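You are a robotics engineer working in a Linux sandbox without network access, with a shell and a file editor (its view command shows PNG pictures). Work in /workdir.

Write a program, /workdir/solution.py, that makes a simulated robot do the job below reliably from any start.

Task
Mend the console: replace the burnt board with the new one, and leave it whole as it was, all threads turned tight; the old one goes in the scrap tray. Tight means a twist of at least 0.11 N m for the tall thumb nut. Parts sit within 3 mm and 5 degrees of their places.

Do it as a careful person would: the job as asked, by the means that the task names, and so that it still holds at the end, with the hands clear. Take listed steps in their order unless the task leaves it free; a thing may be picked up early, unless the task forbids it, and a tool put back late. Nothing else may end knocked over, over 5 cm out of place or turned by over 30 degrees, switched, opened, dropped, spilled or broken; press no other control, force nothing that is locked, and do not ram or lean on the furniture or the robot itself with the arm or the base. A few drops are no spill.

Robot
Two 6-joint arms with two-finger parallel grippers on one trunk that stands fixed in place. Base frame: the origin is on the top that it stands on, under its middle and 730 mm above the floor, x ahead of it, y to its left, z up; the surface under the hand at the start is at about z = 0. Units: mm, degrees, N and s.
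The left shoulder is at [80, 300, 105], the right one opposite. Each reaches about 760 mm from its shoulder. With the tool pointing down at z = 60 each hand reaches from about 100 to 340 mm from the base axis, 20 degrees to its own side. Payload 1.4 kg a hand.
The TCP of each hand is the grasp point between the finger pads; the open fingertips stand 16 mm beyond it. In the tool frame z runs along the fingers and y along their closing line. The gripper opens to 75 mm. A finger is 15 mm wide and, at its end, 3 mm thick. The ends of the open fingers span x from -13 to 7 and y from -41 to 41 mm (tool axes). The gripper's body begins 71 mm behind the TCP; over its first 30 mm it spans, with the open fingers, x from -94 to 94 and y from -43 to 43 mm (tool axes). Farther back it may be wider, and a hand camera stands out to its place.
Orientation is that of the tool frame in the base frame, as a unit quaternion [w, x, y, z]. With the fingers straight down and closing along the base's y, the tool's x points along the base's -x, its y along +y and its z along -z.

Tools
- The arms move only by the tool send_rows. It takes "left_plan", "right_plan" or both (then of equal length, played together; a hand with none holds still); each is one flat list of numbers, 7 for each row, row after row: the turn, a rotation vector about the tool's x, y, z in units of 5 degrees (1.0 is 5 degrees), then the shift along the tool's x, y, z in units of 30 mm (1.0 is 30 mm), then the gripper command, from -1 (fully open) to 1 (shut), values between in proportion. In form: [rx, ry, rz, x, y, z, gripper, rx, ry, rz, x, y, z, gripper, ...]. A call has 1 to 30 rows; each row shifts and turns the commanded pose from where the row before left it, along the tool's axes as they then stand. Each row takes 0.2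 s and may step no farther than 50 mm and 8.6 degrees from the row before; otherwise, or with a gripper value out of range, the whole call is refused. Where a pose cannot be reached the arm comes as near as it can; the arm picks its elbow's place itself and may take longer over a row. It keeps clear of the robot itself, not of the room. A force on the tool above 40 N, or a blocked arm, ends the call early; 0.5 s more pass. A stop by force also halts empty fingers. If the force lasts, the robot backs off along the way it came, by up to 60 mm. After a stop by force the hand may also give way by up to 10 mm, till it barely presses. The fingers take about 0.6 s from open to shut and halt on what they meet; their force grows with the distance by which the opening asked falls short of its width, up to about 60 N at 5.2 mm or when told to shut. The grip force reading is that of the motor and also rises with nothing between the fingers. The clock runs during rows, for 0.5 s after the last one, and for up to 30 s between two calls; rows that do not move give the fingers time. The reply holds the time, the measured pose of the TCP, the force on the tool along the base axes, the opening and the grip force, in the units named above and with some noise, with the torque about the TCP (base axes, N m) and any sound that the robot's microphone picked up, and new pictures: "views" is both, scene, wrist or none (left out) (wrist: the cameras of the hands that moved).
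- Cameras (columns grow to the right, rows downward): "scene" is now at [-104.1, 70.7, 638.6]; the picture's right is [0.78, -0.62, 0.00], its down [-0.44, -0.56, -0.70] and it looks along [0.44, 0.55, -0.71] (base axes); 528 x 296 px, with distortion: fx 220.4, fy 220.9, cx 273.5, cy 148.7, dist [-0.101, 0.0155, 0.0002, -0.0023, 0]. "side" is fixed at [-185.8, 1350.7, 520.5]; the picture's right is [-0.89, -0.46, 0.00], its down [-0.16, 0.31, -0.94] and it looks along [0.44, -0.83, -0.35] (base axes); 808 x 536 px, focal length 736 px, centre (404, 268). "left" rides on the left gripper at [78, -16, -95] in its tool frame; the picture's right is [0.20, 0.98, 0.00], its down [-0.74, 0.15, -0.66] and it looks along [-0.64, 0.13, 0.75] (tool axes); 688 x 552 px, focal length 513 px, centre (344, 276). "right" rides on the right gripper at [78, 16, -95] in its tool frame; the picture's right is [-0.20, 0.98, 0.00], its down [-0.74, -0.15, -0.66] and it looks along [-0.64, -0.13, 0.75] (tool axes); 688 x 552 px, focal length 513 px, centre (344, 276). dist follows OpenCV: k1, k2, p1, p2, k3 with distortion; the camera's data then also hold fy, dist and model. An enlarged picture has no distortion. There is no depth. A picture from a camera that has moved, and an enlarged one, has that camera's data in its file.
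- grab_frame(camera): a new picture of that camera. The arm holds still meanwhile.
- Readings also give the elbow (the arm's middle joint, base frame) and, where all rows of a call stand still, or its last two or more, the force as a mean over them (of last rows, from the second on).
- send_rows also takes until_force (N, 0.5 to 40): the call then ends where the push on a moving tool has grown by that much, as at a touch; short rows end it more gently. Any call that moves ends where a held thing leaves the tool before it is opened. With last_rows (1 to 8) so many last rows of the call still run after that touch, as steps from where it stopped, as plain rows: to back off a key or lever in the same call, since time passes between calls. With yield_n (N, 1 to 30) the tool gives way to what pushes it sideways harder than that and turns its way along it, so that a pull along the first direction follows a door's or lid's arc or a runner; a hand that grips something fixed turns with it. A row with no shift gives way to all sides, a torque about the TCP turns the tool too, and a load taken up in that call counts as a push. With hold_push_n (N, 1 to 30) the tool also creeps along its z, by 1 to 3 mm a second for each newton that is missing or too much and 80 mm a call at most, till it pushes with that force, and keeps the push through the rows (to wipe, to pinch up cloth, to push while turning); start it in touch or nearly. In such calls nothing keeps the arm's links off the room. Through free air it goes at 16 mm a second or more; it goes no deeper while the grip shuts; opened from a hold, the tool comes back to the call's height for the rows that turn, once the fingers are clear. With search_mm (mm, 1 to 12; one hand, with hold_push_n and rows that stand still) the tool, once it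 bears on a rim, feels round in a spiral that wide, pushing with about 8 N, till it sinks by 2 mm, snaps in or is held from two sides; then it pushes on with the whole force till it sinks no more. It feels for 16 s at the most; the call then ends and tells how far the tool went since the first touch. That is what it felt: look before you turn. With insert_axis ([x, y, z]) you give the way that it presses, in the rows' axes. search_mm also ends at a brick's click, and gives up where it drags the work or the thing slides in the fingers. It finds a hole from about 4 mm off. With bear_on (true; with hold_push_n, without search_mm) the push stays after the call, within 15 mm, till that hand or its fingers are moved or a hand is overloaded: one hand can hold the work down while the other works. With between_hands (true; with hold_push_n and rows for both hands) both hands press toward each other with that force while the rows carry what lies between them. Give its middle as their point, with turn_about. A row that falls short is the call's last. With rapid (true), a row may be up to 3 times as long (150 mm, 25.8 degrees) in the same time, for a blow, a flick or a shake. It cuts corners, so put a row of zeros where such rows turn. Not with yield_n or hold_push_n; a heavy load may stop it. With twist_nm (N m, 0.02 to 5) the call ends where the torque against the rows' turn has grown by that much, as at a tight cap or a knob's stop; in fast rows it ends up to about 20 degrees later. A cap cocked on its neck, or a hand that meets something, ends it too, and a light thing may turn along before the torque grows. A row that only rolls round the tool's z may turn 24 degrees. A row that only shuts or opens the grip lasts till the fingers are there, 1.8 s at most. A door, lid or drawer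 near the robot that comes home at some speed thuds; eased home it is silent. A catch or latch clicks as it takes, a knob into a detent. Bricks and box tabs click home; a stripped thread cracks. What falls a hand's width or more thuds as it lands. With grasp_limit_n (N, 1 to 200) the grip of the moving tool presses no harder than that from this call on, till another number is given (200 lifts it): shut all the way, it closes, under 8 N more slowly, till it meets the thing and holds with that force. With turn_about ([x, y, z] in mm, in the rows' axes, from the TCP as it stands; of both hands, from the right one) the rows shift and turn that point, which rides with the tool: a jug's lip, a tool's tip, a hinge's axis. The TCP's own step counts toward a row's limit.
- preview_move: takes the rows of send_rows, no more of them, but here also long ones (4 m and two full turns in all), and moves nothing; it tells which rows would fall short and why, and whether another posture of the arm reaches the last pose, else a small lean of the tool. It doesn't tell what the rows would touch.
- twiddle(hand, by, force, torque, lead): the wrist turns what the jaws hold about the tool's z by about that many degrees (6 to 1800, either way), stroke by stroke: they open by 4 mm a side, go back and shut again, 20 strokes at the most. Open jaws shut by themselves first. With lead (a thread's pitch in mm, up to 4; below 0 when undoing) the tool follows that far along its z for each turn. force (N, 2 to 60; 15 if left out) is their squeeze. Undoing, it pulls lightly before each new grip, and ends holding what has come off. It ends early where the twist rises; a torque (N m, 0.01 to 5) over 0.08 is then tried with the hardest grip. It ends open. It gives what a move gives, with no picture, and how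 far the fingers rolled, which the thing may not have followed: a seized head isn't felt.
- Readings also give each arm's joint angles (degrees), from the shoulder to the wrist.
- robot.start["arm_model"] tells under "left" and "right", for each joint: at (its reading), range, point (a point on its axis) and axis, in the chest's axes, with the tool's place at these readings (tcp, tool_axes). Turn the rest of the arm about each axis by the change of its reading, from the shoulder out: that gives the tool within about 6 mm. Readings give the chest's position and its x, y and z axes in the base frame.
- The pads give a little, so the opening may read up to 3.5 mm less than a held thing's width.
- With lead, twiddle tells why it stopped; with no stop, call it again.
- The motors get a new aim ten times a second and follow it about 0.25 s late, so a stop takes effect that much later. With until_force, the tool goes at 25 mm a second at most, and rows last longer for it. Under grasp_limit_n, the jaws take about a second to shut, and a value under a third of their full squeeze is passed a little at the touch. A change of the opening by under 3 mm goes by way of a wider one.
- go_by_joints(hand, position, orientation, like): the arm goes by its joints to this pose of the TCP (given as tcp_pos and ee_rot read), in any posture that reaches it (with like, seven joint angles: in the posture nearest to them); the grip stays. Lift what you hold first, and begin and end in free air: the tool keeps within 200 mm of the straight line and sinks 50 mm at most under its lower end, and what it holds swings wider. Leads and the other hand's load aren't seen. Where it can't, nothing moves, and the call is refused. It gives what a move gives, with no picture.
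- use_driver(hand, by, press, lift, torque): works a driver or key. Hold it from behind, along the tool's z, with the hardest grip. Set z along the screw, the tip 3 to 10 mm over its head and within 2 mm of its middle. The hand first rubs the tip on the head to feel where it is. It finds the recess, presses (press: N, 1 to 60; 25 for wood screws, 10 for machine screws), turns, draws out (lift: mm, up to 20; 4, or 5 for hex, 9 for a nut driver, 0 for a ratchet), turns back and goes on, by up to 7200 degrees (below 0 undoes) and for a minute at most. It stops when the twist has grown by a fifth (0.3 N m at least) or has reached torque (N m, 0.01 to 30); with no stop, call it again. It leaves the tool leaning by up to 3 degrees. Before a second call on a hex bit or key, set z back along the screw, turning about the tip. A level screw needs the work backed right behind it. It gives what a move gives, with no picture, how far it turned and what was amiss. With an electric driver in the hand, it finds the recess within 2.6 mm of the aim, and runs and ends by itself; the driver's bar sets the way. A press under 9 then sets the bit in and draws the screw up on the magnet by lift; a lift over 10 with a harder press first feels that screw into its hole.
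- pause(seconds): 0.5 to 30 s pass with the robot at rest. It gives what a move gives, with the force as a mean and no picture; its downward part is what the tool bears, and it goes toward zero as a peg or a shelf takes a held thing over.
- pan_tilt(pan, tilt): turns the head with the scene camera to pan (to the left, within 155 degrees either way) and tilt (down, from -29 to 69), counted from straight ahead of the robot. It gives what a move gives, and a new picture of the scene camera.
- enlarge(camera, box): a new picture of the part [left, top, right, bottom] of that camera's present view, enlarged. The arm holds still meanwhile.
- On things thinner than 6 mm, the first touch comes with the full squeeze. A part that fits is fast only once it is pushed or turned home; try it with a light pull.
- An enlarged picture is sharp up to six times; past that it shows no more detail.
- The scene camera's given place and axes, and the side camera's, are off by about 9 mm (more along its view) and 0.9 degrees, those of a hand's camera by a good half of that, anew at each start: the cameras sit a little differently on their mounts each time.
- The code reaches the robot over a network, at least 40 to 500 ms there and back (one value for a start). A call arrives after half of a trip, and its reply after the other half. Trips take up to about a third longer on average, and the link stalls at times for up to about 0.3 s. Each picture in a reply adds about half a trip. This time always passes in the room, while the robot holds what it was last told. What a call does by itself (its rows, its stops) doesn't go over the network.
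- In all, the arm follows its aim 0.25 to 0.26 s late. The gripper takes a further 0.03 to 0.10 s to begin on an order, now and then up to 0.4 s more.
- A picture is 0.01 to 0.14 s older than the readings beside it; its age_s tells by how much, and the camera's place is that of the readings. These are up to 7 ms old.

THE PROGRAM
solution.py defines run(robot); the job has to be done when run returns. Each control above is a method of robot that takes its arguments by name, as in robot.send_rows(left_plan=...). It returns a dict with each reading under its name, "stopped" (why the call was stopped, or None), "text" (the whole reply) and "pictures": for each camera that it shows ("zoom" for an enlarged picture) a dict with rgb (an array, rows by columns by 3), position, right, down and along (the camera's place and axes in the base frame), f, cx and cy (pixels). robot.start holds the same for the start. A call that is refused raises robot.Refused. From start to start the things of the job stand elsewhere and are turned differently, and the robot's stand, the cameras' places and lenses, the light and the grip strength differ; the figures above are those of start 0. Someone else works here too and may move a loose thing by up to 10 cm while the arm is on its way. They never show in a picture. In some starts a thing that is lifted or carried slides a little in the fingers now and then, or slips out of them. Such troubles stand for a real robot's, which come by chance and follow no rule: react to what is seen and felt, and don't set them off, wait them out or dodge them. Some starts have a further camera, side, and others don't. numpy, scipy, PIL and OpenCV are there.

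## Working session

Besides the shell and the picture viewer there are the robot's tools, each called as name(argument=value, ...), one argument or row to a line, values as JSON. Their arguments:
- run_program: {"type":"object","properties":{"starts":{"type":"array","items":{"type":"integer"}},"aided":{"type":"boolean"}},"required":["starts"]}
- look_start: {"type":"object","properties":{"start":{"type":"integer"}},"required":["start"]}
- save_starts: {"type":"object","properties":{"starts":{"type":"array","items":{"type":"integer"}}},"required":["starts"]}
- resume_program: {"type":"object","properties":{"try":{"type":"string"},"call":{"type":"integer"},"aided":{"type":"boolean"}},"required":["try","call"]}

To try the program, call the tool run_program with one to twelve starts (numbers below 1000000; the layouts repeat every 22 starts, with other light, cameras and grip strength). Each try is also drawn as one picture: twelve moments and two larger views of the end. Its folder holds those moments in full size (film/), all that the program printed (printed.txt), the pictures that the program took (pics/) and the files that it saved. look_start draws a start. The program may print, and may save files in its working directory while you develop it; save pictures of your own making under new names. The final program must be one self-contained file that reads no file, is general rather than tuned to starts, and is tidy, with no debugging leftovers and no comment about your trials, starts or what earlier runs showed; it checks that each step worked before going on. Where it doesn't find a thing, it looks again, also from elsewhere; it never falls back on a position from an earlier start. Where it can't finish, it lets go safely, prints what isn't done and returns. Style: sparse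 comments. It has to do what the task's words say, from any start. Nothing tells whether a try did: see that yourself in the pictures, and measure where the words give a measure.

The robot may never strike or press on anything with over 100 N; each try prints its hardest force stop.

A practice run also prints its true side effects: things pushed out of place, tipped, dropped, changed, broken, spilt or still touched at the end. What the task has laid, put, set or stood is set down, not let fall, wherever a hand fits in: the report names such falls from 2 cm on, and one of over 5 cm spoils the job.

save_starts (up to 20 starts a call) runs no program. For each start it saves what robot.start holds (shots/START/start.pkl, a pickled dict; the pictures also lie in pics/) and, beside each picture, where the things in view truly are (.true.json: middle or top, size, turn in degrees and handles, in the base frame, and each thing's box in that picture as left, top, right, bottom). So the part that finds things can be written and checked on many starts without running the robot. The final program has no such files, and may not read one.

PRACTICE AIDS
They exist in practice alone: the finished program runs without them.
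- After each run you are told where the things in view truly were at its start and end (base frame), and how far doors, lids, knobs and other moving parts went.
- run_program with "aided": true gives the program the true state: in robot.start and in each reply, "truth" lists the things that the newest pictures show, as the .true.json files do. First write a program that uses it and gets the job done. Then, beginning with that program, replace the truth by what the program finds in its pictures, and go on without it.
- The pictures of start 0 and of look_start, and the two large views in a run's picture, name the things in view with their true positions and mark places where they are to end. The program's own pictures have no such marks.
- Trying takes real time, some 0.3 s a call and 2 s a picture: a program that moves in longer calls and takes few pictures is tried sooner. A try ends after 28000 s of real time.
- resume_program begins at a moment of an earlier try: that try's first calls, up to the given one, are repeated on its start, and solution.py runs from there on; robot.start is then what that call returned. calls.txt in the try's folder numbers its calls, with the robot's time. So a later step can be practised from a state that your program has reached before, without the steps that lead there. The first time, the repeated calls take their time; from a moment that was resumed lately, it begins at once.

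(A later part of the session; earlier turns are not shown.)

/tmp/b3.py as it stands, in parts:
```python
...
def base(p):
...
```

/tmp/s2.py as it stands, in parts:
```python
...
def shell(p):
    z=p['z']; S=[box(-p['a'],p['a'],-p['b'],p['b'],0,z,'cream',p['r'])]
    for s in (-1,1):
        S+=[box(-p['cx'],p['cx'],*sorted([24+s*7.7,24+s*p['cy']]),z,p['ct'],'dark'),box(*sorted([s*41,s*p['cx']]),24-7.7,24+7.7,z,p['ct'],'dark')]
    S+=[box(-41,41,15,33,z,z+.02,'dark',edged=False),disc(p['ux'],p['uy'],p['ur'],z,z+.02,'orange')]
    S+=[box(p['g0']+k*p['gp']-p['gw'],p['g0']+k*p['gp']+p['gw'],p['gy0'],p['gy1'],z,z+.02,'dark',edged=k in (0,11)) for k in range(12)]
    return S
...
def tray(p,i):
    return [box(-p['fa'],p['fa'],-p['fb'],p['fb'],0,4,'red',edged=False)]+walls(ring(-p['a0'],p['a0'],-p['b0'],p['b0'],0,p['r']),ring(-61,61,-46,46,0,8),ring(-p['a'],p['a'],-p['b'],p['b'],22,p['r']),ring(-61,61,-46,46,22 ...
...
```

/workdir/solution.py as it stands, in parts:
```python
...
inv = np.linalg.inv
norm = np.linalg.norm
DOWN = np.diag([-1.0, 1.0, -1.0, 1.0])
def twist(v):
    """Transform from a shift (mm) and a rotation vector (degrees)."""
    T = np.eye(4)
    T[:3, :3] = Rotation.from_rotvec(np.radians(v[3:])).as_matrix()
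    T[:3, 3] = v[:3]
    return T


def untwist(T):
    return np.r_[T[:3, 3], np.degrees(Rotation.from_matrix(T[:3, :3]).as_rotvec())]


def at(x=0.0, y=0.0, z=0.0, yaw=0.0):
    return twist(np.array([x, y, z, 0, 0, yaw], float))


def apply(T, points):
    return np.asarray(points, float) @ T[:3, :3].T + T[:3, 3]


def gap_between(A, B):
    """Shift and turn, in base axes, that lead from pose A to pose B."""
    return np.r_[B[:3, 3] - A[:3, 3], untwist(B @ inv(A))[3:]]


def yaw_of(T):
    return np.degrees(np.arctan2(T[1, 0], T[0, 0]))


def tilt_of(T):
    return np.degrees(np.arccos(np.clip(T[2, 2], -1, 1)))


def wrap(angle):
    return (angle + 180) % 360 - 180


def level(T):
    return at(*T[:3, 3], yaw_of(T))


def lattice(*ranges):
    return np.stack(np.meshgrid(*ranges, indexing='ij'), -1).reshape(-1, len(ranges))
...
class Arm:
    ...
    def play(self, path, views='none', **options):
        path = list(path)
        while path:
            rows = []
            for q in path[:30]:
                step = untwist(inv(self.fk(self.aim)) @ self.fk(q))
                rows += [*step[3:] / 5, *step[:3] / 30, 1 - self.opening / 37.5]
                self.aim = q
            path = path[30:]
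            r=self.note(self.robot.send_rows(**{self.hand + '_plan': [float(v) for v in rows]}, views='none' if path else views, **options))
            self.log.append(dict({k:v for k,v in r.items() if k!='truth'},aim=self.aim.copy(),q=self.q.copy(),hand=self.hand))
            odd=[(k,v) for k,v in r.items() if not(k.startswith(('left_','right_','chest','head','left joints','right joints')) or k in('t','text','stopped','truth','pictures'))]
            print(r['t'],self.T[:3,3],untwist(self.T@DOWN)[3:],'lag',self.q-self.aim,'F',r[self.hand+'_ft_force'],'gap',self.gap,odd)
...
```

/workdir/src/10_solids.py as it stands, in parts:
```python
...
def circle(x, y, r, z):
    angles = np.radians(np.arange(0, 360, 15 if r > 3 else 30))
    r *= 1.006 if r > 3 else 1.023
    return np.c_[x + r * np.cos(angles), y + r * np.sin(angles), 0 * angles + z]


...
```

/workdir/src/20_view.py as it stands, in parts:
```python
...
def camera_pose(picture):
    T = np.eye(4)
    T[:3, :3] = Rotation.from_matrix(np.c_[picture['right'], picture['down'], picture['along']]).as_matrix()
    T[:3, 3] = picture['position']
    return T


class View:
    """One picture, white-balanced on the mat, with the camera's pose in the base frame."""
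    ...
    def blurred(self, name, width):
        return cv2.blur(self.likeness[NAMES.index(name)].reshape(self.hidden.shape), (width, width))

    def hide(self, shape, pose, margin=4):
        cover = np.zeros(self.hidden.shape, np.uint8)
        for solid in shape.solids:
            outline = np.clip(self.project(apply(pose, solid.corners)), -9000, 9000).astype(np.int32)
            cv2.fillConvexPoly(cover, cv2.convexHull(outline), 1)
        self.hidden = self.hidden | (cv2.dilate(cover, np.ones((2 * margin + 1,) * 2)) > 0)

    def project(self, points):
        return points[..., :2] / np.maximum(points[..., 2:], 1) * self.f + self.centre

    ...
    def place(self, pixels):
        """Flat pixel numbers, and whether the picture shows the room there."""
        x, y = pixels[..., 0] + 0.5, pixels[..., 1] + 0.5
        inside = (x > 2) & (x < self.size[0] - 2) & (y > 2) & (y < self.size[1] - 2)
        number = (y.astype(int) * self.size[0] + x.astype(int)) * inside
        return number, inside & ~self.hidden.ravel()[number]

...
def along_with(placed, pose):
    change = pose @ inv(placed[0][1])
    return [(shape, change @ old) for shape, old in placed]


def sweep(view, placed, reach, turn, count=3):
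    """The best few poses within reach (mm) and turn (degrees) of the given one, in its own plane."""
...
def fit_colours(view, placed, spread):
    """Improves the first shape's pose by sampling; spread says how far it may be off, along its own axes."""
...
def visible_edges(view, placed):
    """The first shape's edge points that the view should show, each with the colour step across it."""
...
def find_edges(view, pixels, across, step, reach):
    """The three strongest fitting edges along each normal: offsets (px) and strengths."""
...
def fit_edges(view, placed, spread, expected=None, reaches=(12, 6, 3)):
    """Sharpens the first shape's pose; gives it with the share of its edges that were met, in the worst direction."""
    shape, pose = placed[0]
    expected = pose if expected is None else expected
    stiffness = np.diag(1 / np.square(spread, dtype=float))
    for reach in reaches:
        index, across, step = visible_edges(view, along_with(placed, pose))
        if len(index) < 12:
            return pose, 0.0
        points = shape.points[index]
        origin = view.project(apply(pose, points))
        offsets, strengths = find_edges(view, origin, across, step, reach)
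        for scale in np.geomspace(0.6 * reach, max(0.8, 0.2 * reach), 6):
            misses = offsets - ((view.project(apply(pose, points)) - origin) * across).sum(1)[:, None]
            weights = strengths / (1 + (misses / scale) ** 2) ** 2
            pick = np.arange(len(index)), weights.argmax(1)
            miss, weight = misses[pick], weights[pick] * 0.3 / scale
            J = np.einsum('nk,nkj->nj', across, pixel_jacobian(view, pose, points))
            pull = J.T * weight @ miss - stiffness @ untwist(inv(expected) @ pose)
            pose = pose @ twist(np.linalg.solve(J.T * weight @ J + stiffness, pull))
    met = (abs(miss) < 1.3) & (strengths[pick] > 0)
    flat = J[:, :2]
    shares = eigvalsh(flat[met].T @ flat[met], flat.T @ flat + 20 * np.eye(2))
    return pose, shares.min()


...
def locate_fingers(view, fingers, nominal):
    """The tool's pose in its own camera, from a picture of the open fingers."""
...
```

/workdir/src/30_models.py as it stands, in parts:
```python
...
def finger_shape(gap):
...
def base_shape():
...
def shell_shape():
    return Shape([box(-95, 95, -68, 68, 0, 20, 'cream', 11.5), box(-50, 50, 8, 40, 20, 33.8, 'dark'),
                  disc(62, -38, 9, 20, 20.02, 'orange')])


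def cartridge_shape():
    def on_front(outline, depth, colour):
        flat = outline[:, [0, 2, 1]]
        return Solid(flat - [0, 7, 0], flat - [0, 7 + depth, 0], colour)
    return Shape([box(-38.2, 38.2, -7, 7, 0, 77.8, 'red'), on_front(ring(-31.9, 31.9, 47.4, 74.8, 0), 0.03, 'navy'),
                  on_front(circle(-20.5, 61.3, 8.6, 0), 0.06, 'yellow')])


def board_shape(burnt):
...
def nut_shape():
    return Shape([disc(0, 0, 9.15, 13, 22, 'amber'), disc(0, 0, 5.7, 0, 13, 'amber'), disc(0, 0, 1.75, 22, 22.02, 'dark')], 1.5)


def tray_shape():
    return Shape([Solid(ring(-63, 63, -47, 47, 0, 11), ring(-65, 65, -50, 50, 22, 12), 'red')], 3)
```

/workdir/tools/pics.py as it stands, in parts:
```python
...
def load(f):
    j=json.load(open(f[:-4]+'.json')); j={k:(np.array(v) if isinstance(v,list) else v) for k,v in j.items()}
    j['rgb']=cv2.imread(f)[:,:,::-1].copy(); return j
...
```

```bash
cd /workdir; python3 - <<'E'
p='src/20_view.py'; s=open(p).read()
s=s.replace("    flat = J[:, :2]\n    shares = eigvalsh(flat[met].T @ flat[met], flat.T @ flat + 20 * np.eye(2))\n","    flat = J[:, :2] / (norm(J[:, :3], axis=1)[:, None] + 1e-6)\n    shares = eigvalsh(flat[met].T @ flat[met], flat.T @ flat + np.eye(2))\n")
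open(p,'w').write(s)
E
cat > src/40_arm.py <<'E'


# Moving

JOINTS = [0, 1, 3, 4, 5, 6]
FRICTION = np.array([0.3, 1.0, 0.85, 0.7, 0.45, 0.55])
MOUNTS = {'left': [78.1, -16.4, -94.5, -34.31, -28.0, 74.72], 'right': [78.1, 16.4, -94.5, -29.46, -36.24, 96.82]}
UP = np.array([0, 0, 1.0])


class Trouble(Exception):
    pass


def raised(T, height):
    return at(z=height) @ T


class Arm:
    """One soft arm. Its aim runs ahead of each joint by a learnt lead, and its readings are bent to match what it sees."""

    def __init__(self, robot, hand):
        self.robot, self.hand = robot, hand
        model = robot.start['arm_model'][hand]
        chest = np.array(robot.start['chest position'])
        self.zero = np.array(model['at'])[JOINTS]
        self.range = np.array(model['range'])[JOINTS].T
        self.points = np.array(model['point'])[JOINTS] + chest
        self.axes = np.array(model['axis'])[JOINTS]
        self.axes /= norm(self.axes, axis=1)[:, None]
        self.flange = at(*model['tcp'] + chest)
        self.flange[:3, :3] = Rotation.from_matrix(np.array(model['tool_axes']).T).as_matrix()
        self.leads = np.array([FRICTION, -FRICTION])
        self.bend, self.bend_doubt = np.zeros(3), 3.0
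        self.opening, self.squeeze, self.held = 75.0, 200, None
        self.note(robot.start)
        self.aim, self.homed = self.q.copy(), False

    def fk(self, q, jacobian=False):
        T, axes, points = np.eye(4), [], []
        turns = Rotation.from_rotvec(self.axes * np.radians(q - self.zero)[:, None]).as_matrix()
        for point, axis, turn in zip(self.points, self.axes, turns):
            axes.append(T[:3, :3] @ axis)
            points.append(apply(T, point))
            step = np.eye(4)
            step[:3, :3], step[:3, 3] = turn, point - turn @ point
            T = T @ step
        T = T @ self.flange
        if jacobian:
            return T, np.c_[np.radians(np.cross(axes, T[:3, 3] - np.array(points))), axes].T
        return T

    def ik(self, T, seed):
        """Joint angles for a reading; out of reach, the tool leans rather than falls short."""
        low, high = self.range + [[2], [-2]]
        q, weight = np.clip(seed, low, high), np.array([1, 1, 1, 0.3, 0.3, 0.3])
        for _ in range(40):
            now, J = self.fk(q, True)
            J, error = J * weight[:, None], gap_between(now, T) * weight
            free = np.ones(6, bool)
            for _ in range(2):
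                step = np.linalg.solve((J * free).T @ (J * free) + 1e-3 * np.eye(6), (J * free).T @ error)
                free &= ~(((q <= low) & (step < 0)) | ((q >= high) & (step > 0)))
            q = np.clip(q + step * min(1, 15 / max(abs(step).max(), 1e-9)), low, high)
            if abs(step).max() < 0.003:
                break
        return q

    def polar(self, T):
        x, y = T[:2, 3] - self.points[0, :2]
        return np.hypot(x, y), np.degrees(np.arctan2(y, x))

    def around(self, radius, bearing, z, roll=0):
        return at(*self.points[0, :2], z, bearing) @ at(radius, yaw=roll) @ DOWN

    def bent(self, T, sign=1):
        turn = twist(np.r_[0, 0, 0, sign * apply(at(yaw=self.polar(T)[1]), self.bend)])
        return at(*T[:3, 3]) @ turn @ at(*-T[:3, 3]) @ T

    def level_by(self, pose):
        """Takes the tilt out of the readings that makes this level thing look askew."""
        error = np.degrees(np.cross(pose[:3, 2], UP))
        self.bend = self.bend + apply(at(yaw=-self.polar(self.reading)[1]), error)

    @property
    def tool(self):
        return self.bent(self.reading)

    def posture(self, T):
        bearing = self.polar(T)[1]
        roll = wrap(yaw_of(T @ DOWN) - bearing)
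        return self.ik(self.bent(T, -1), np.array([-bearing, 15, 95, 65, 90, roll]))

    def miss(self, T):
        return norm(gap_between(self.bent(self.fk(self.posture(T))), T))

    def note(self, reply):
        w, x, y, z = reply[self.hand + '_ee_rot']
        self.reading = at(*reply[self.hand + '_tcp_pos'])
        self.reading[:3, :3] = Rotation.from_quat([x, y, z, w]).as_matrix()
        q = np.array(reply[self.hand + '_joint angles'])[JOINTS]
        now, J = self.fk(q, True)
        self.q = q + np.linalg.solve(J.T @ J + 0.3 * np.eye(6), J.T @ gap_between(now, self.reading))
        self.gap = reply[self.hand + '_finger_gap']
        self.force = np.array(reply.get(self.hand + '_mean force', reply[self.hand + '_ft_force']))
        self.torque = reply[self.hand + '_moment'][2]
        self.stopped, self.heard = reply.get('stopped'), reply.get('heard')

    def home(self):
        """Calibrates the hand's camera and puts the robot's aim where this program takes it to be."""
        nominal, fingers = inv(twist(np.array(MOUNTS[self.hand]))), finger_shape(self.gap)
        best = 0
        for radius in (300, 250, 200):
            T = self.around(radius, self.polar(self.reading)[1], 150)
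            x, y, z, w = Rotation.from_matrix(T[:3, :3]).as_quat().tolist()
            self.note(self.robot.go_by_joints(hand=self.hand, position=T[:3, 3].tolist(), orientation=[w, x, y, z]))
            self.aim = self.ik(T, self.q)
            pose, share = locate_fingers(View(self.picture()), fingers, nominal)
            if share > best:
                best, self.mount = share, inv(pose)
            if best > 0.85:
                break
        if best < 0.5:
            raise Trouble(f'the {self.hand} camera does not show the fingers')
        self.homed = True

    def picture(self):
        return self.robot.grab_frame(camera=self.hand)['pictures'][self.hand]

    def look(self):
        view = View(self.picture(), self.tool @ self.mount)
        view.hide(finger_shape(self.gap), inv(self.mount))
        view.hidden[-40:] = True
        return view

    def play(self, aims, rapid=False, **options):
        rows, limit = [], np.array([48, 8.4]) * (3 if rapid else 1)
        for aim in np.clip(aims, self.range[0] + 0.3, self.range[1] - 0.3):
            whole = gap_between(self.fk(self.aim), self.fk(aim))
            parts = int(1.1 * (norm(whole.reshape(2, 3), axis=1) / limit).max()) + 1
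            for q in np.linspace(self.aim, aim, parts + 1)[1:]:
                step = untwist(inv(self.fk(self.aim)) @ self.fk(q))
                rows.append([*step[3:] / 5, *step[:3] / 30, 1 - self.opening / 37.5])
                self.aim = q
        for first in range(0, len(rows), 30):
            plan = {self.hand + '_plan': np.ravel(rows[first:first + 30]).tolist()}
            self.note(self.robot.send_rows(**plan, views='none', rapid=rapid, **options))
            if self.stopped:
                self.aim = self.q.copy()
                return

    def follow(self, path, learn=0.7, rest=0, **options):
        """Runs through joint angles, leading each joint by its friction."""
        there, way, aims = self.q, np.zeros(6), []
        aim = np.clip(self.aim, self.q + self.leads[1], self.q + self.leads[0])
        for q in path:
            up, down = q > there + 0.06, q < there - 0.06
            aim = np.select([up, down], q + self.leads, aim)
            there, way = np.where(up | down, q, there), np.select([up, down], [1, -1], way)
            aims.append(aim)
        if len(aims) == 1:
            aims.insert(0, (self.aim + aim) / 2)
        self.play(aims + [aim] * rest, **options)
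        self.lesson = np.clip(there - self.q, -0.8, 0.8) * np.where([way > 0, way < 0], 1, 0.4 * abs(way))
        self.learn(learn * (not self.stopped))

    def learn(self, share):
        leads = self.leads + share * self.lesson
        self.leads = np.clip(leads.mean(0), -1, 1) + np.clip((leads[0] - leads[1]) / 2, 0.5 * FRICTION, 1.4 * FRICTION) * [[1], [-1]]

    def line(self, poses, step=30, turn=6.5):
        """Joint angles through the poses: straight over short ways, else swinging round the shoulder at an even height."""
        path, start = [], self.q
        for end in map(self.posture, poses):
            A, B = self.fk(start), self.fk(end)
            shift, swing = B[:3, 3] - A[:3, 3], end - start
            turning = max(norm(gap_between(A, B)[3:]), abs(swing[5] - swing[0]))
            count = int(max(norm(shift) / step, turning / turn)) + 1
            axes = slice(0, 3) if norm(shift[:2]) < 60 else slice(2, 3)
            for share in np.arange(1, count + 1) / count:
                T = self.fk(start + share * swing)
                T[axes, 3] = (A[:3, 3] + share * shift)[axes]
                path.append(self.ik(T, start + share * swing))
            start = end
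        return path

    def go(self, *poses, step=30, **options):
        self.follow(self.line(poses, step), **options)

    def settle(self, T, within=1.0, tries=4):
        goal = self.posture(T)
        for _ in range(tries):
            error = gap_between(self.reading, self.fk(goal))
            if norm(error[:2]) < within and abs(error[2]) < 2 * within and norm(error[3:]) < within:
                return
            self.follow([goal])

    def grip(self, opening, squeeze=None):
        options = {}
        if squeeze and squeeze != self.squeeze:
            self.squeeze = options['grasp_limit_n'] = squeeze
        self.opening = opening
        self.play([self.aim] * 2, **options)

    def relax(self):
        self.play([self.q + self.leads.mean(0)] * 2)

    def push(self, depth, step=3):
        """Aims below (above, if negative) where the tool is, and so presses with about 0.8 N for each mm it is kept from."""
        T = self.tool
        self.follow(self.line([raised(T, -depth)], step), learn=0, rest=3)
        return T[2, 3] - self.tool[2, 3]

    def touch(self, T, beyond=8, step=3):
        """Sinks toward a pose until something bears the tool; tells how far above the pose that is, or None."""
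        height = self.tool[2, 3] - T[2, 3]
        while height > -beyond:
            height -= step
            self.follow([self.posture(raised(T, height))], learn=0, rest=2)
            above = self.tool[2, 3] - T[2, 3]
            if self.stopped or (above - height > 2.5 and self.force[2] > 2.5):
                return above
            self.learn(0.5 * (self.force[2] < 2))
        return None
E
cat > src/50_bench.py <<'E'


# The work place

MAT_TOP = 6.0
CELLS = np.arange(-60, 561, 5.0), np.arange(-340, 801, 5.0)
LOOK_SPREAD = np.array([8, 8, 4, 1, 1, 5.0])
HAND_SPREAD = np.array([2, 1, 2, 1.5, 4, 1.5])


class Thing:
    """hold: where the TCP goes; width and squeeze: of the grip; seat: its place in the console's base."""

    def __init__(self, name, shape, hold=None, width=0, squeeze=200, seat=None):
        self.name, self.shape, self.hold, self.width, self.squeeze = name, shape, hold, width, squeeze
        self.seat = None if seat is None else at(*seat)
        self.pose, self.seated, self.spot = None, False, None
        self.radius = norm(shape.corners[:, :2], axis=1).max()
        self.height = shape.corners[:, 2].max()

    def grasp(self, flip):
        return at(*self.hold, flip) @ DOWN


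class Bench:
    """Knows where the things are, and finds, picks up and sets down any of them."""

    def __init__(self, robot):
        self.robot, self.head = robot, np.array(robot.start['pictures']['scene']['position'])
        self.left, self.right = Arm(robot, 'left'), Arm(robot, 'right')
        self.base = Thing('console', base_shape())
        self.shell = Thing('top shell', shell_shape(), (0, 24, 40), 31.5, seat=(0, 0, 24))
        self.cartridge = Thing('cartridge', cartridge_shape(), (0, 0, 68), 13.5, 40, (0, 24, 12))
        self.nut = Thing('thumb nut', nut_shape(), (0, 0, 29.5), 18.2, 30, (-18, -28, 15.6))
        self.old = Thing('burnt board', board_shape(True), (-16, -4.15, 23), 20, 40, (-38, -28, 14))
        self.new = Thing('new board', board_shape(False), (-16, -4.15, 23), 20, 40, (-38, -28, 14))
        self.tray = Thing('scrap tray', tray_shape())
        self.things = [self.base, self.shell, self.cartridge, self.nut, self.old, self.new, self.tray]
        for thing in (self.base, self.shell, self.cartridge, self.nut, self.old):
            thing.seated = True
        self.base.seat = np.eye(4)
        self.grounds = {name: np.zeros([len(c) for c in CELLS], bool) for name in ('mat', 'wood')}

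    def move(self, thing, pose):
        thing.pose = pose
        for part in self.things:
            if thing.seated and part.seated:
                part.pose = pose @ inv(thing.seat) @ part.seat

    def placed(self, view, thing, pose=None):
        """The thing, and what is joined to it, as seen from a camera."""
        pose = inv(view.pose) @ (thing.pose if pose is None else pose)
        inside = (self.nut, self.old, self.new) if self.shell.seated else ()
        mates = [t for t in self.things if thing.seated and t.seated and t is not thing and t not in inside]
        return [(thing.shape, pose)] + [(t.shape, pose @ inv(thing.seat) @ t.seat) for t in mates]

    def landmark(self, thing):
        if not thing.seated:
            return thing
        return self.shell if self.shell.seated else self.base

    def glance(self, x, y):
        """An enlarged view of the scene camera round a point, which also tells where the bench is bare."""
        dx, dy, dz = np.array([x, y, 0]) - self.head
        pan, tilt = np.degrees(np.arctan2(dy, dx)), min(np.degrees(np.arctan2(-dz, np.hypot(dx, dy))), 68)
        whole = self.robot.pan_tilt(pan=float(pan), tilt=float(tilt))['pictures']['scene']
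        self.head, (height, width) = np.array(whole['position']), whole['rgb'].shape[:2]
        box = [int(0.26 * width), int(0.26 * height), int(0.74 * width), int(0.74 * height)]
        view = View(self.robot.enlarge(camera='scene', box=box)['pictures']['zoom'])
        number, shown = view.place(view.project(apply(inv(view.pose), lattice(*CELLS, [3.0]))))
        for name, seen in self.grounds.items():
            seen |= (shown & (view.blurred(name, 3).ravel()[number] > 0.5)).reshape(seen.shape)
        return view

    def spot_in(self, view, thing):
        """The likeliest pose of a thing in a view of the scene camera, and its score."""
        z = MAT_TOP + (thing.seat[2, 3] if thing.seated else 0)
        middle = apply(view.pose, [0, 0, (z - view.pose[2, 3]) / view.pose[2, 2]])
        placed, best = self.placed(view, thing, at(*middle)), (None, 0)
        for start in sweep(view, placed, 400, 180, 5):
            pose, score = fit_colours(view, along_with(placed, start), np.array([8, 8, 0.1, 0.1, 0.1, 8]))
            pose = level(view.pose @ pose)
            if score > best[1] and pose[0, 3] < 530:
                best = pose, score
        return best

    def search(self, things, points):
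        """Looks from the head, also with the left arm swung to either side, until each thing is seen well."""
        best = {thing: (None, 0.5) for thing in things}
        for bearing in (None, -80, 60):
            if bearing is not None:
                self.travel(self.left, self.left.around(250, bearing, 150))
            for point in points:
                view = self.glance(*point)
                for thing in things:
                    best[thing] = max(best[thing], self.spot_in(view, thing), key=lambda found: found[1])
            if all(score > 0.6 for _, score in best.values()):
                break
        for thing, (pose, _) in best.items():
            if pose is None:
                raise Trouble(f'the {thing.name} is nowhere to be seen')
            self.move(thing, pose)

    def see(self, arm, thing, view=None, reach=0):
        """Fits a thing that stands level in a view of the hand; tells how far it was from where it was expected."""
        view = view or arm.look()
        if arm.held:
            view.hide(arm.held.shape, inv(arm.mount) @ arm.in_hand)
        spread = LOOK_SPREAD.copy()
        spread[3:5] = 0.2 if thing in (self.nut, self.tray) else arm.bend_doubt
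        pose, share = locate(view, self.placed(view, thing), spread, reach)
        if pose is None or tilt_of(view.pose @ pose) > 1 + 3 * arm.bend_doubt:
            return None
        if share > 0.7 and spread[3] > 0.2:
            arm.level_by(view.pose @ pose)
            arm.bend_doubt = 0.8
        before = thing.pose
        self.move(thing, level(arm.tool @ arm.mount @ pose))
        return norm(gap_between(before, thing.pose)[[0, 1, 5]])

    def see_held(self, arm, view):
        thing = arm.held
        pose, _ = locate(view, [(thing.shape, inv(arm.mount) @ arm.in_hand)], HAND_SPREAD)
        if pose is not None:
            arm.in_hand = arm.mount @ pose
        return pose is not None

    def travel(self, arm, goal):
        """Up, across above everything near the way, and down."""
        start = arm.tool
        if norm(gap_between(start, goal)[[0, 1, 5]]) < 30:
            return arm.go(goal, step=15)
        way = np.array([arm.fk(q)[:2, 3] for q in np.linspace(arm.q, arm.posture(goal), 15)])
        below, radius, top = 16, 60, 50
        if arm.held:
            below, radius = apply(arm.in_hand, arm.held.shape.corners)[:, 2].max(), max(60, arm.held.radius)
        for thing in self.things:
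            if thing is not arm.held and thing.pose is not None:
                if norm(way - thing.pose[:2, 3], axis=1).min() < radius + thing.radius + 60:
                    top = max(top, thing.pose[2, 3] + thing.height)
        height = max(top + below + 14, start[2, 3], goal[2, 3])
        arm.go(raised(start, height - start[2, 3]), raised(goal, height - goal[2, 3]), goal)

    def find(self, arm, thing, above):
        """Brings the hand to above(), which depends on the thing's pose, until it sees the thing where it expects it."""
        mark, searches = self.landmark(thing), 0
        for _ in range(8):
            self.travel(arm, above())
            moved = self.see(arm, mark, reach=120 * (mark.radius < 90))
            if moved is not None and moved < 12:
                return
            if moved is None:
                searches += 1
                if searches > 2:
                    break
                self.search([mark], [mark.pose[:2, 3]])
        raise Trouble(f'the hand does not find the {mark.name}')

    def free_spot(self, thing, near, suits):
        """A bare place on the mat or the table with room round it, for which suits(pose) holds."""
        taken = np.zeros_like(self.grounds['mat'])
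        cells = lattice(*CELLS, [0.0])
        for other in self.things:
            for pose in (other.pose, other.spot):
                if other is not thing and pose is not None:
                    extent = abs(other.shape.corners[:, :2]).max(0) + 25
                    taken |= (abs(apply(inv(pose), cells)[:, :2]) < extent).all(1).reshape(taken.shape)
        half = np.maximum(abs(thing.shape.corners[:, :2]).max(0), 20)
        outline = lattice(*(np.linspace(-h, h, 7) for h in half), [0.0])
        spots, options = cells[((cells % 20) == 0).all(1)], []
        for name, z in (('mat', MAT_TOP), ('wood', 0)):
            bare = cv2.morphologyEx(np.uint8(self.grounds[name]), cv2.MORPH_CLOSE, np.ones((3, 3)))
            room = 5 * distance_transform_edt(np.pad(bare & ~taken, 1))[1:-1, 1:-1]
            for yaw in range(0, 360, 30):
                index = ((spots[:, None] + apply(at(yaw=yaw), outline) - cells[0]) / 5).round().astype(int)
                margin = room[tuple(index[..., k].clip(0, room.shape[k] - 1) for k in (0, 1))].min(1)
                score = np.minimum(margin, 50) - 0.05 * norm(spots[:, :2] - near[:2, 3], axis=1) - 15 * (name == 'wood')
                score -= 0.03 * abs(wrap(yaw - yaw_of(near)))
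                options += [(s, (*p[:2], z, yaw)) for s, p, m in zip(score, spots, margin) if m > 15]
        for _, spot in sorted(options, reverse=True):
            if suits(at(*spot)):
                return at(*spot)
        raise Trouble(f'there is no room for the {thing.name}')

    def reaches(self, arm, T, lift=25):
        radius, bearing = arm.polar(T)
        if not 150 < radius < 500 or abs(bearing) > 110 or abs(wrap(yaw_of(T @ DOWN) - bearing)) > 112:
            return False
        return arm.miss(raised(T, lift)) < 1

    def best_flip(self, arm, thing, pose):
        bearing = arm.polar(pose @ thing.grasp(0))[1]
        return 0 if abs(wrap(yaw_of(pose) - bearing)) < 90 else 180

    def take(self, arm, thing, flip, hover=35):
        """Closes the fingers on a thing, which is still where it was."""
        def grasp():
            return thing.pose @ thing.grasp(flip)
        for _ in range(3):
            arm.opening = 75 if thing.height > 30 else 50
            self.find(arm, thing, lambda: raised(grasp(), hover))
            arm.opening = thing.width + 20
            arm.go(raised(grasp(), 14), step=8)
            arm.settle(raised(grasp(), 14), 1.5)
            moved = self.see(arm, self.landmark(thing))
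            if moved is None or moved > 6:
                arm.go(raised(arm.tool, hover - 14))
                continue
            arm.go(grasp(), step=4)
            arm.settle(grasp(), 0.8, 3)
            arm.grip(0, thing.squeeze)
            if abs(arm.gap - thing.width) < 3:
                arm.held, arm.in_hand = thing, inv(arm.tool) @ thing.pose
                return
            arm.grip(thing.width + 20)
            arm.go(raised(arm.tool, hover), step=8)
        raise Trouble(f'the fingers do not get hold of the {thing.name}')

    def lift(self, arm, height):
        """Draws the held thing straight up, pulling harder step by step if it sticks."""
        thing, start = arm.held, arm.tool
        for pull in (8, 16, 24, 32, 42):
            arm.go(raised(start, min(pull, height + pull - 8)), step=4, learn=0)
            if arm.tool[2, 3] - start[2, 3] > 5:
                break
        else:
            raise Trouble(f'the {thing.name} does not come loose')
        thing.seated = False
        arm.go(raised(start, height), step=5)

    def release(self, arm, rise=30):
        thing = arm.held
        thing.pose = thing.pose if thing.seated else level(arm.tool @ arm.in_hand)
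        arm.relax()
        arm.grip(thing.width + 16)
        arm.held = thing.spot = None
        arm.go(raised(arm.tool, rise), step=8)

    def set_down(self, arm, pose):
        thing = arm.held
        self.travel(arm, raised(pose @ inv(arm.in_hand), 25))
        self.see_held(arm, arm.look())
        goal = pose @ inv(arm.in_hand)
        arm.go(raised(goal, 8), step=6)
        if arm.touch(goal, 15) is None:
            raise Trouble(f'nothing bears the {thing.name}')
        self.release(arm)
        self.see(arm, thing)
E
cat > src/60_job.py <<'E'


# The job

class Repair(Bench):
    def survey(self):
        self.left.home()
        self.search([self.shell, self.new, self.tray], [(300, 20), (300, 420)])
        self.glance(120, 120)

    def reserve(self, thing, flip):
        thing.spot = self.free_spot(thing, thing.pose, lambda pose: self.reaches(self.left, pose @ thing.grasp(flip), 60))

    def set_aside(self, thing, height):
        arm = self.left
        flip = self.best_flip(arm, thing, thing.pose)
        if thing.spot is None:
            self.reserve(thing, flip)
        self.take(arm, thing, flip, 42)
        self.lift(arm, height)
        self.set_down(arm, thing.spot)

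    def stroke(self, centre, first, last, rise=0.0, rapid=False, **options):
        arm = self.left
        count = int(abs(last - first) / (18 if rapid else 6.5)) + 1
        bearing = arm.polar(centre)[1]
        path = [arm.posture(at(*centre[:3, 3], bearing + first + share * (last - first)) @ at(z=share * rise) @ DOWN)
                for share in np.arange(1, count + 1) / count]
        arm.follow(path, learn=0.5 * rapid, rapid=rapid, **options)

    def over_nut(self, centre, roll, height=0):
        return at(*centre[:3, 3] + height * UP, self.left.polar(centre)[1] + roll) @ DOWN

    def unscrew(self):
        arm, nut = self.left, self.nut
        self.take(arm, nut, wrap(arm.polar(nut.pose)[1] - 90 - yaw_of(nut.pose)))
        for _ in range(20):
            centre = arm.tool
            self.stroke(centre, -90, -70, rest=2)
            self.stroke(centre, -70, 90, rest=2)
            if -arm.push(-7) > 4:
                break
            arm.relax()
            centre = arm.tool
            arm.grip(40)
            self.stroke(raised(centre, 6), 90, -90, rapid=True)
            arm.settle(self.over_nut(centre, -90))
            arm.grip(0)
        else:
            raise Trouble('the thumb nut does not come off')
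        nut.pose = arm.tool @ arm.in_hand
        self.lift(arm, 25)
        self.set_down(arm, self.free_spot(nut, nut.pose, lambda pose: self.reaches(arm, pose @ inv(arm.in_hand), 60)))

    def scrap(self):
        arm, old = self.left, self.old
        self.take(arm, old, self.best_flip(arm, old, old.pose))
        self.lift(arm, 35)

        def spot():
            return at(*self.tray.pose[:3, 3] + 4 * UP, arm.polar(self.tray.pose)[1] - yaw_of(inv(arm.in_hand) @ DOWN))
        self.find(arm, self.tray, lambda: raised(spot() @ inv(arm.in_hand), 80))
        self.set_down(arm, spot())

    def peek(self):
        arm = self.left
        for flip in (0, 90, 180, 270):
            T = self.base.pose @ at(-40, -28, 62, flip) @ DOWN @ at(-15)
            if self.reaches(arm, T, 0):
                self.travel(arm, T)
                self.see(arm, self.base)

    def steps(self):
        return [
            ('find the parts', self.survey),
            ('plan', lambda: self.reserve(self.shell, self.best_flip(self.left, self.shell, self.shell.pose))),
            ('take the cartridge out', lambda: self.set_aside(self.cartridge, 55)),
            ('take the top shell off', lambda: self.set_aside(self.shell, 25)),
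            ('undo the thumb nut', self.unscrew),
            ('put the burnt board in the scrap tray', self.scrap),
            ('peek', self.peek),
        ]


def run(robot):
    steps = Repair(robot).steps()
    for number, (_, step) in enumerate(steps):
        try:
            step()
        except Trouble as trouble:
            print(f'Stopped: {trouble}. Not done: {", ".join(name for name, _ in steps[number:])}.')
            return
E
cat > tools/hooks.py <<'E'


# ---- dev hooks
import pickle, sys, os, traceback
np.set_printoptions(precision=1, suppress=True, linewidth=220)
CALLS=[0]; NOW=[0.0]; LOG=[]; SHOT=[0]
def say(*a): print(f'{NOW[0]:6.1f} c{CALLS[0]}',*a)
class Spy:
    def __init__(s,robot): s.__dict__['r']=robot
    def __getattr__(s,k):
        f=getattr(s.r,k)
        if k in('start','Refused'): return f
        def g(**kw):
            try: r=f(**kw)
            except Exception as e: say('EXC',k,e); raise
            CALLS[0]+=1; NOW[0]=r.get('t',NOW[0])
            odd={a:v for a,v in r.items() if not(a.startswith(('left_','right_','chest','head')) or a in('t','text','truth','pictures')) and v}
            if odd: say('  !',k,odd)
            return r
        return g
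def wrapm(cls,name,show):
    f=getattr(cls,name)
    def g(self,*a,**k):
        r=f(self,*a,**k); show(self,r,*a,**k); return r
    setattr(cls,name,g)
def P(T): return None if T is None else np.r_[T[:3,3],yaw_of(T)]
def TP(T): return np.r_[T[:3,3],yaw_of(T@DOWN),(T@DOWN)[:2,2]*57.3]
_follow=Arm.follow
def follow(self,path,**k):
    _follow(self,path,**k); e=gap_between(self.fk(path[-1]),self.reading)
    LOG.append(dict(t=NOW[0],call=CALLS[0],aim=self.aim.copy(),q=self.q.copy(),goal=path[-1],force=self.force,torque=self.torque,gap=self.gap,tool=self.tool,leads=self.leads.copy()))
    say('    mv',sys._getframe(1).f_code.co_name,len(path),TP(self.tool),'err',e,'F',self.force,'M',self.torque,'gap',self.gap)
Arm.follow=follow
wrapm(Arm,'grip',lambda s,r,*a,**k:say('   grip',a,s.gap,TP(s.tool)))
wrapm(Arm,'touch',lambda s,r,*a,**k:say('   touch',r))
wrapm(Arm,'home',lambda s,r:say(' mount',untwist(inv(twist(np.array(MOUNTS[s.hand])))@s.mount)))
def draw(view,placed,tag):
    im=(255*(view.rgb/255.)**.7).astype(np.uint8).copy(); shape,pose=placed[0]
    idx,ac,st=visible_edges(view,placed)
    if len(idx):
        px=view.project(apply(pose,shape.points[idx])); o,w=find_edges(view,px,ac,st,3); ok=((abs(o)<1.3)&(w>0)).any(1)
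        for p,k in zip(px,ok): cv2.circle(im,tuple(np.round(p*8).astype(int).tolist()),7,(0,255,0) if k else (255,0,255),-1,cv2.LINE_AA,3)
    cv2.putText(im,tag,(5,im.shape[0]-10),0,.7,(255,255,0),2); os.makedirs('fit',exist_ok=True)
    cv2.imwrite(f'fit/{SHOT[0]:03d}.jpg',im[:,:,::-1]); SHOT[0]+=1
JOB=[None]
def nm(shape): return next((t.name for t in JOB[0].things if t.shape is shape),'?')
_locate=locate
def locate(view,placed,spread,reach=0):
    pose,share=_locate(view,placed,spread,reach); n=nm(placed[0][0])
    say(f'  fit#{SHOT[0]}',n,'NONE' if pose is None else f'{share:.2f} {untwist(inv(placed[0][1])@pose)}')
    os.makedirs('fit',exist_ok=True)
    pickle.dump(dict(jpg=cv2.imencode('.png',view.rgb)[1],f=view.f,centre=view.centre,pose=view.pose,hidden=np.packbits(view.hidden),placed=[(nm(s),p) for s,p in placed],spread=spread,reach=reach,found=pose,share=share,call=CALLS[0]),open(f'fit/{SHOT[0]:03d}.pkl','wb'))
    draw(view,placed if pose is None else along_with(placed,pose),f'{SHOT[0]} c{CALLS[0]} {n} '+('NONE' if pose is None else f'{share:.2f}'))
    return pose,share
def _spot(s,r,view,thing):
    say('  spot',thing.name,P(r[0]),round(r[1],2))
wrapm(Bench,'spot_in',_spot)
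wrapm(Bench,'see',lambda s,r,arm,thing,*a,**k:say('  see',thing.name,P(thing.pose),None if r is None else round(r,1),'bend',arm.bend[:2]))
wrapm(Bench,'free_spot',lambda s,r,thing,*a:say(' spot for',thing.name,P(r)))
_steps=Repair.steps
def steps(self):
    JOB[0]=self; out=[]
    for k,(name,f) in enumerate(_steps(self)):
        def g(k=k,name=name,f=f):
            say('STEP',k,name); save(self,k)
            try: f()
            finally: pickle.dump(LOG,open('log.pkl','wb'))
        if FIRST<=k<=LAST: out.append((name,g))
    return out
Repair.steps=steps
def save(job,k):
    arms={a.hand:{x:(v.name if isinstance(v,Thing) else v) for x,v in a.__dict__.items() if x!='robot'} for a in (job.left,job.right)}
    th={t.name:{x:v for x,v in t.__dict__.items() if x in('pose','seated','spot')} for t in job.things}
    rest={x:v for x,v in job.__dict__.items() if not isinstance(v,(Arm,Thing,Spy)) and x!='things'}
    pickle.dump((arms,th,rest,CALLS[0],{x:job.robot.start[x] for x in job.robot.start if x!='truth'}),open(f'state{k}.pkl','wb'))
_run=run
def run(robot):
    spy=Spy(robot)
    if STATE:
        arms,th,rest,CALLS[0],st=pickle.load(open(STATE,'rb')); spy.__dict__['start']=st; _init=Repair.__init__
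        def init(job,r):
            _init(job,r); job.__dict__.update(rest)
            for t in job.things: t.__dict__.update(th[t.name])
            for a in (job.left,job.right):
                a.__dict__.update(arms[a.hand]); a.held=next((t for t in job.things if t.name==a.held),None)
        Repair.__init__=init
    _run(spy); say('END')
E
cat > tools/build.sh <<'E'
#!/bin/bash
# build.sh final | dev [first last statefile]
cd /workdir; cat src/*.py > solution.py
if [ "$1" != final ]; then cat tools/hooks.py >> solution.py; echo "FIRST,LAST,STATE=${2:-0},${3:-99},'${4:+/workdir/runs/$4/state$2.pkl}'" >> solution.py; fi
python3 -m py_compile solution.py
E
chmod +x tools/build.sh; tools/build.sh dev 0 1
```

```text
(no output)
```

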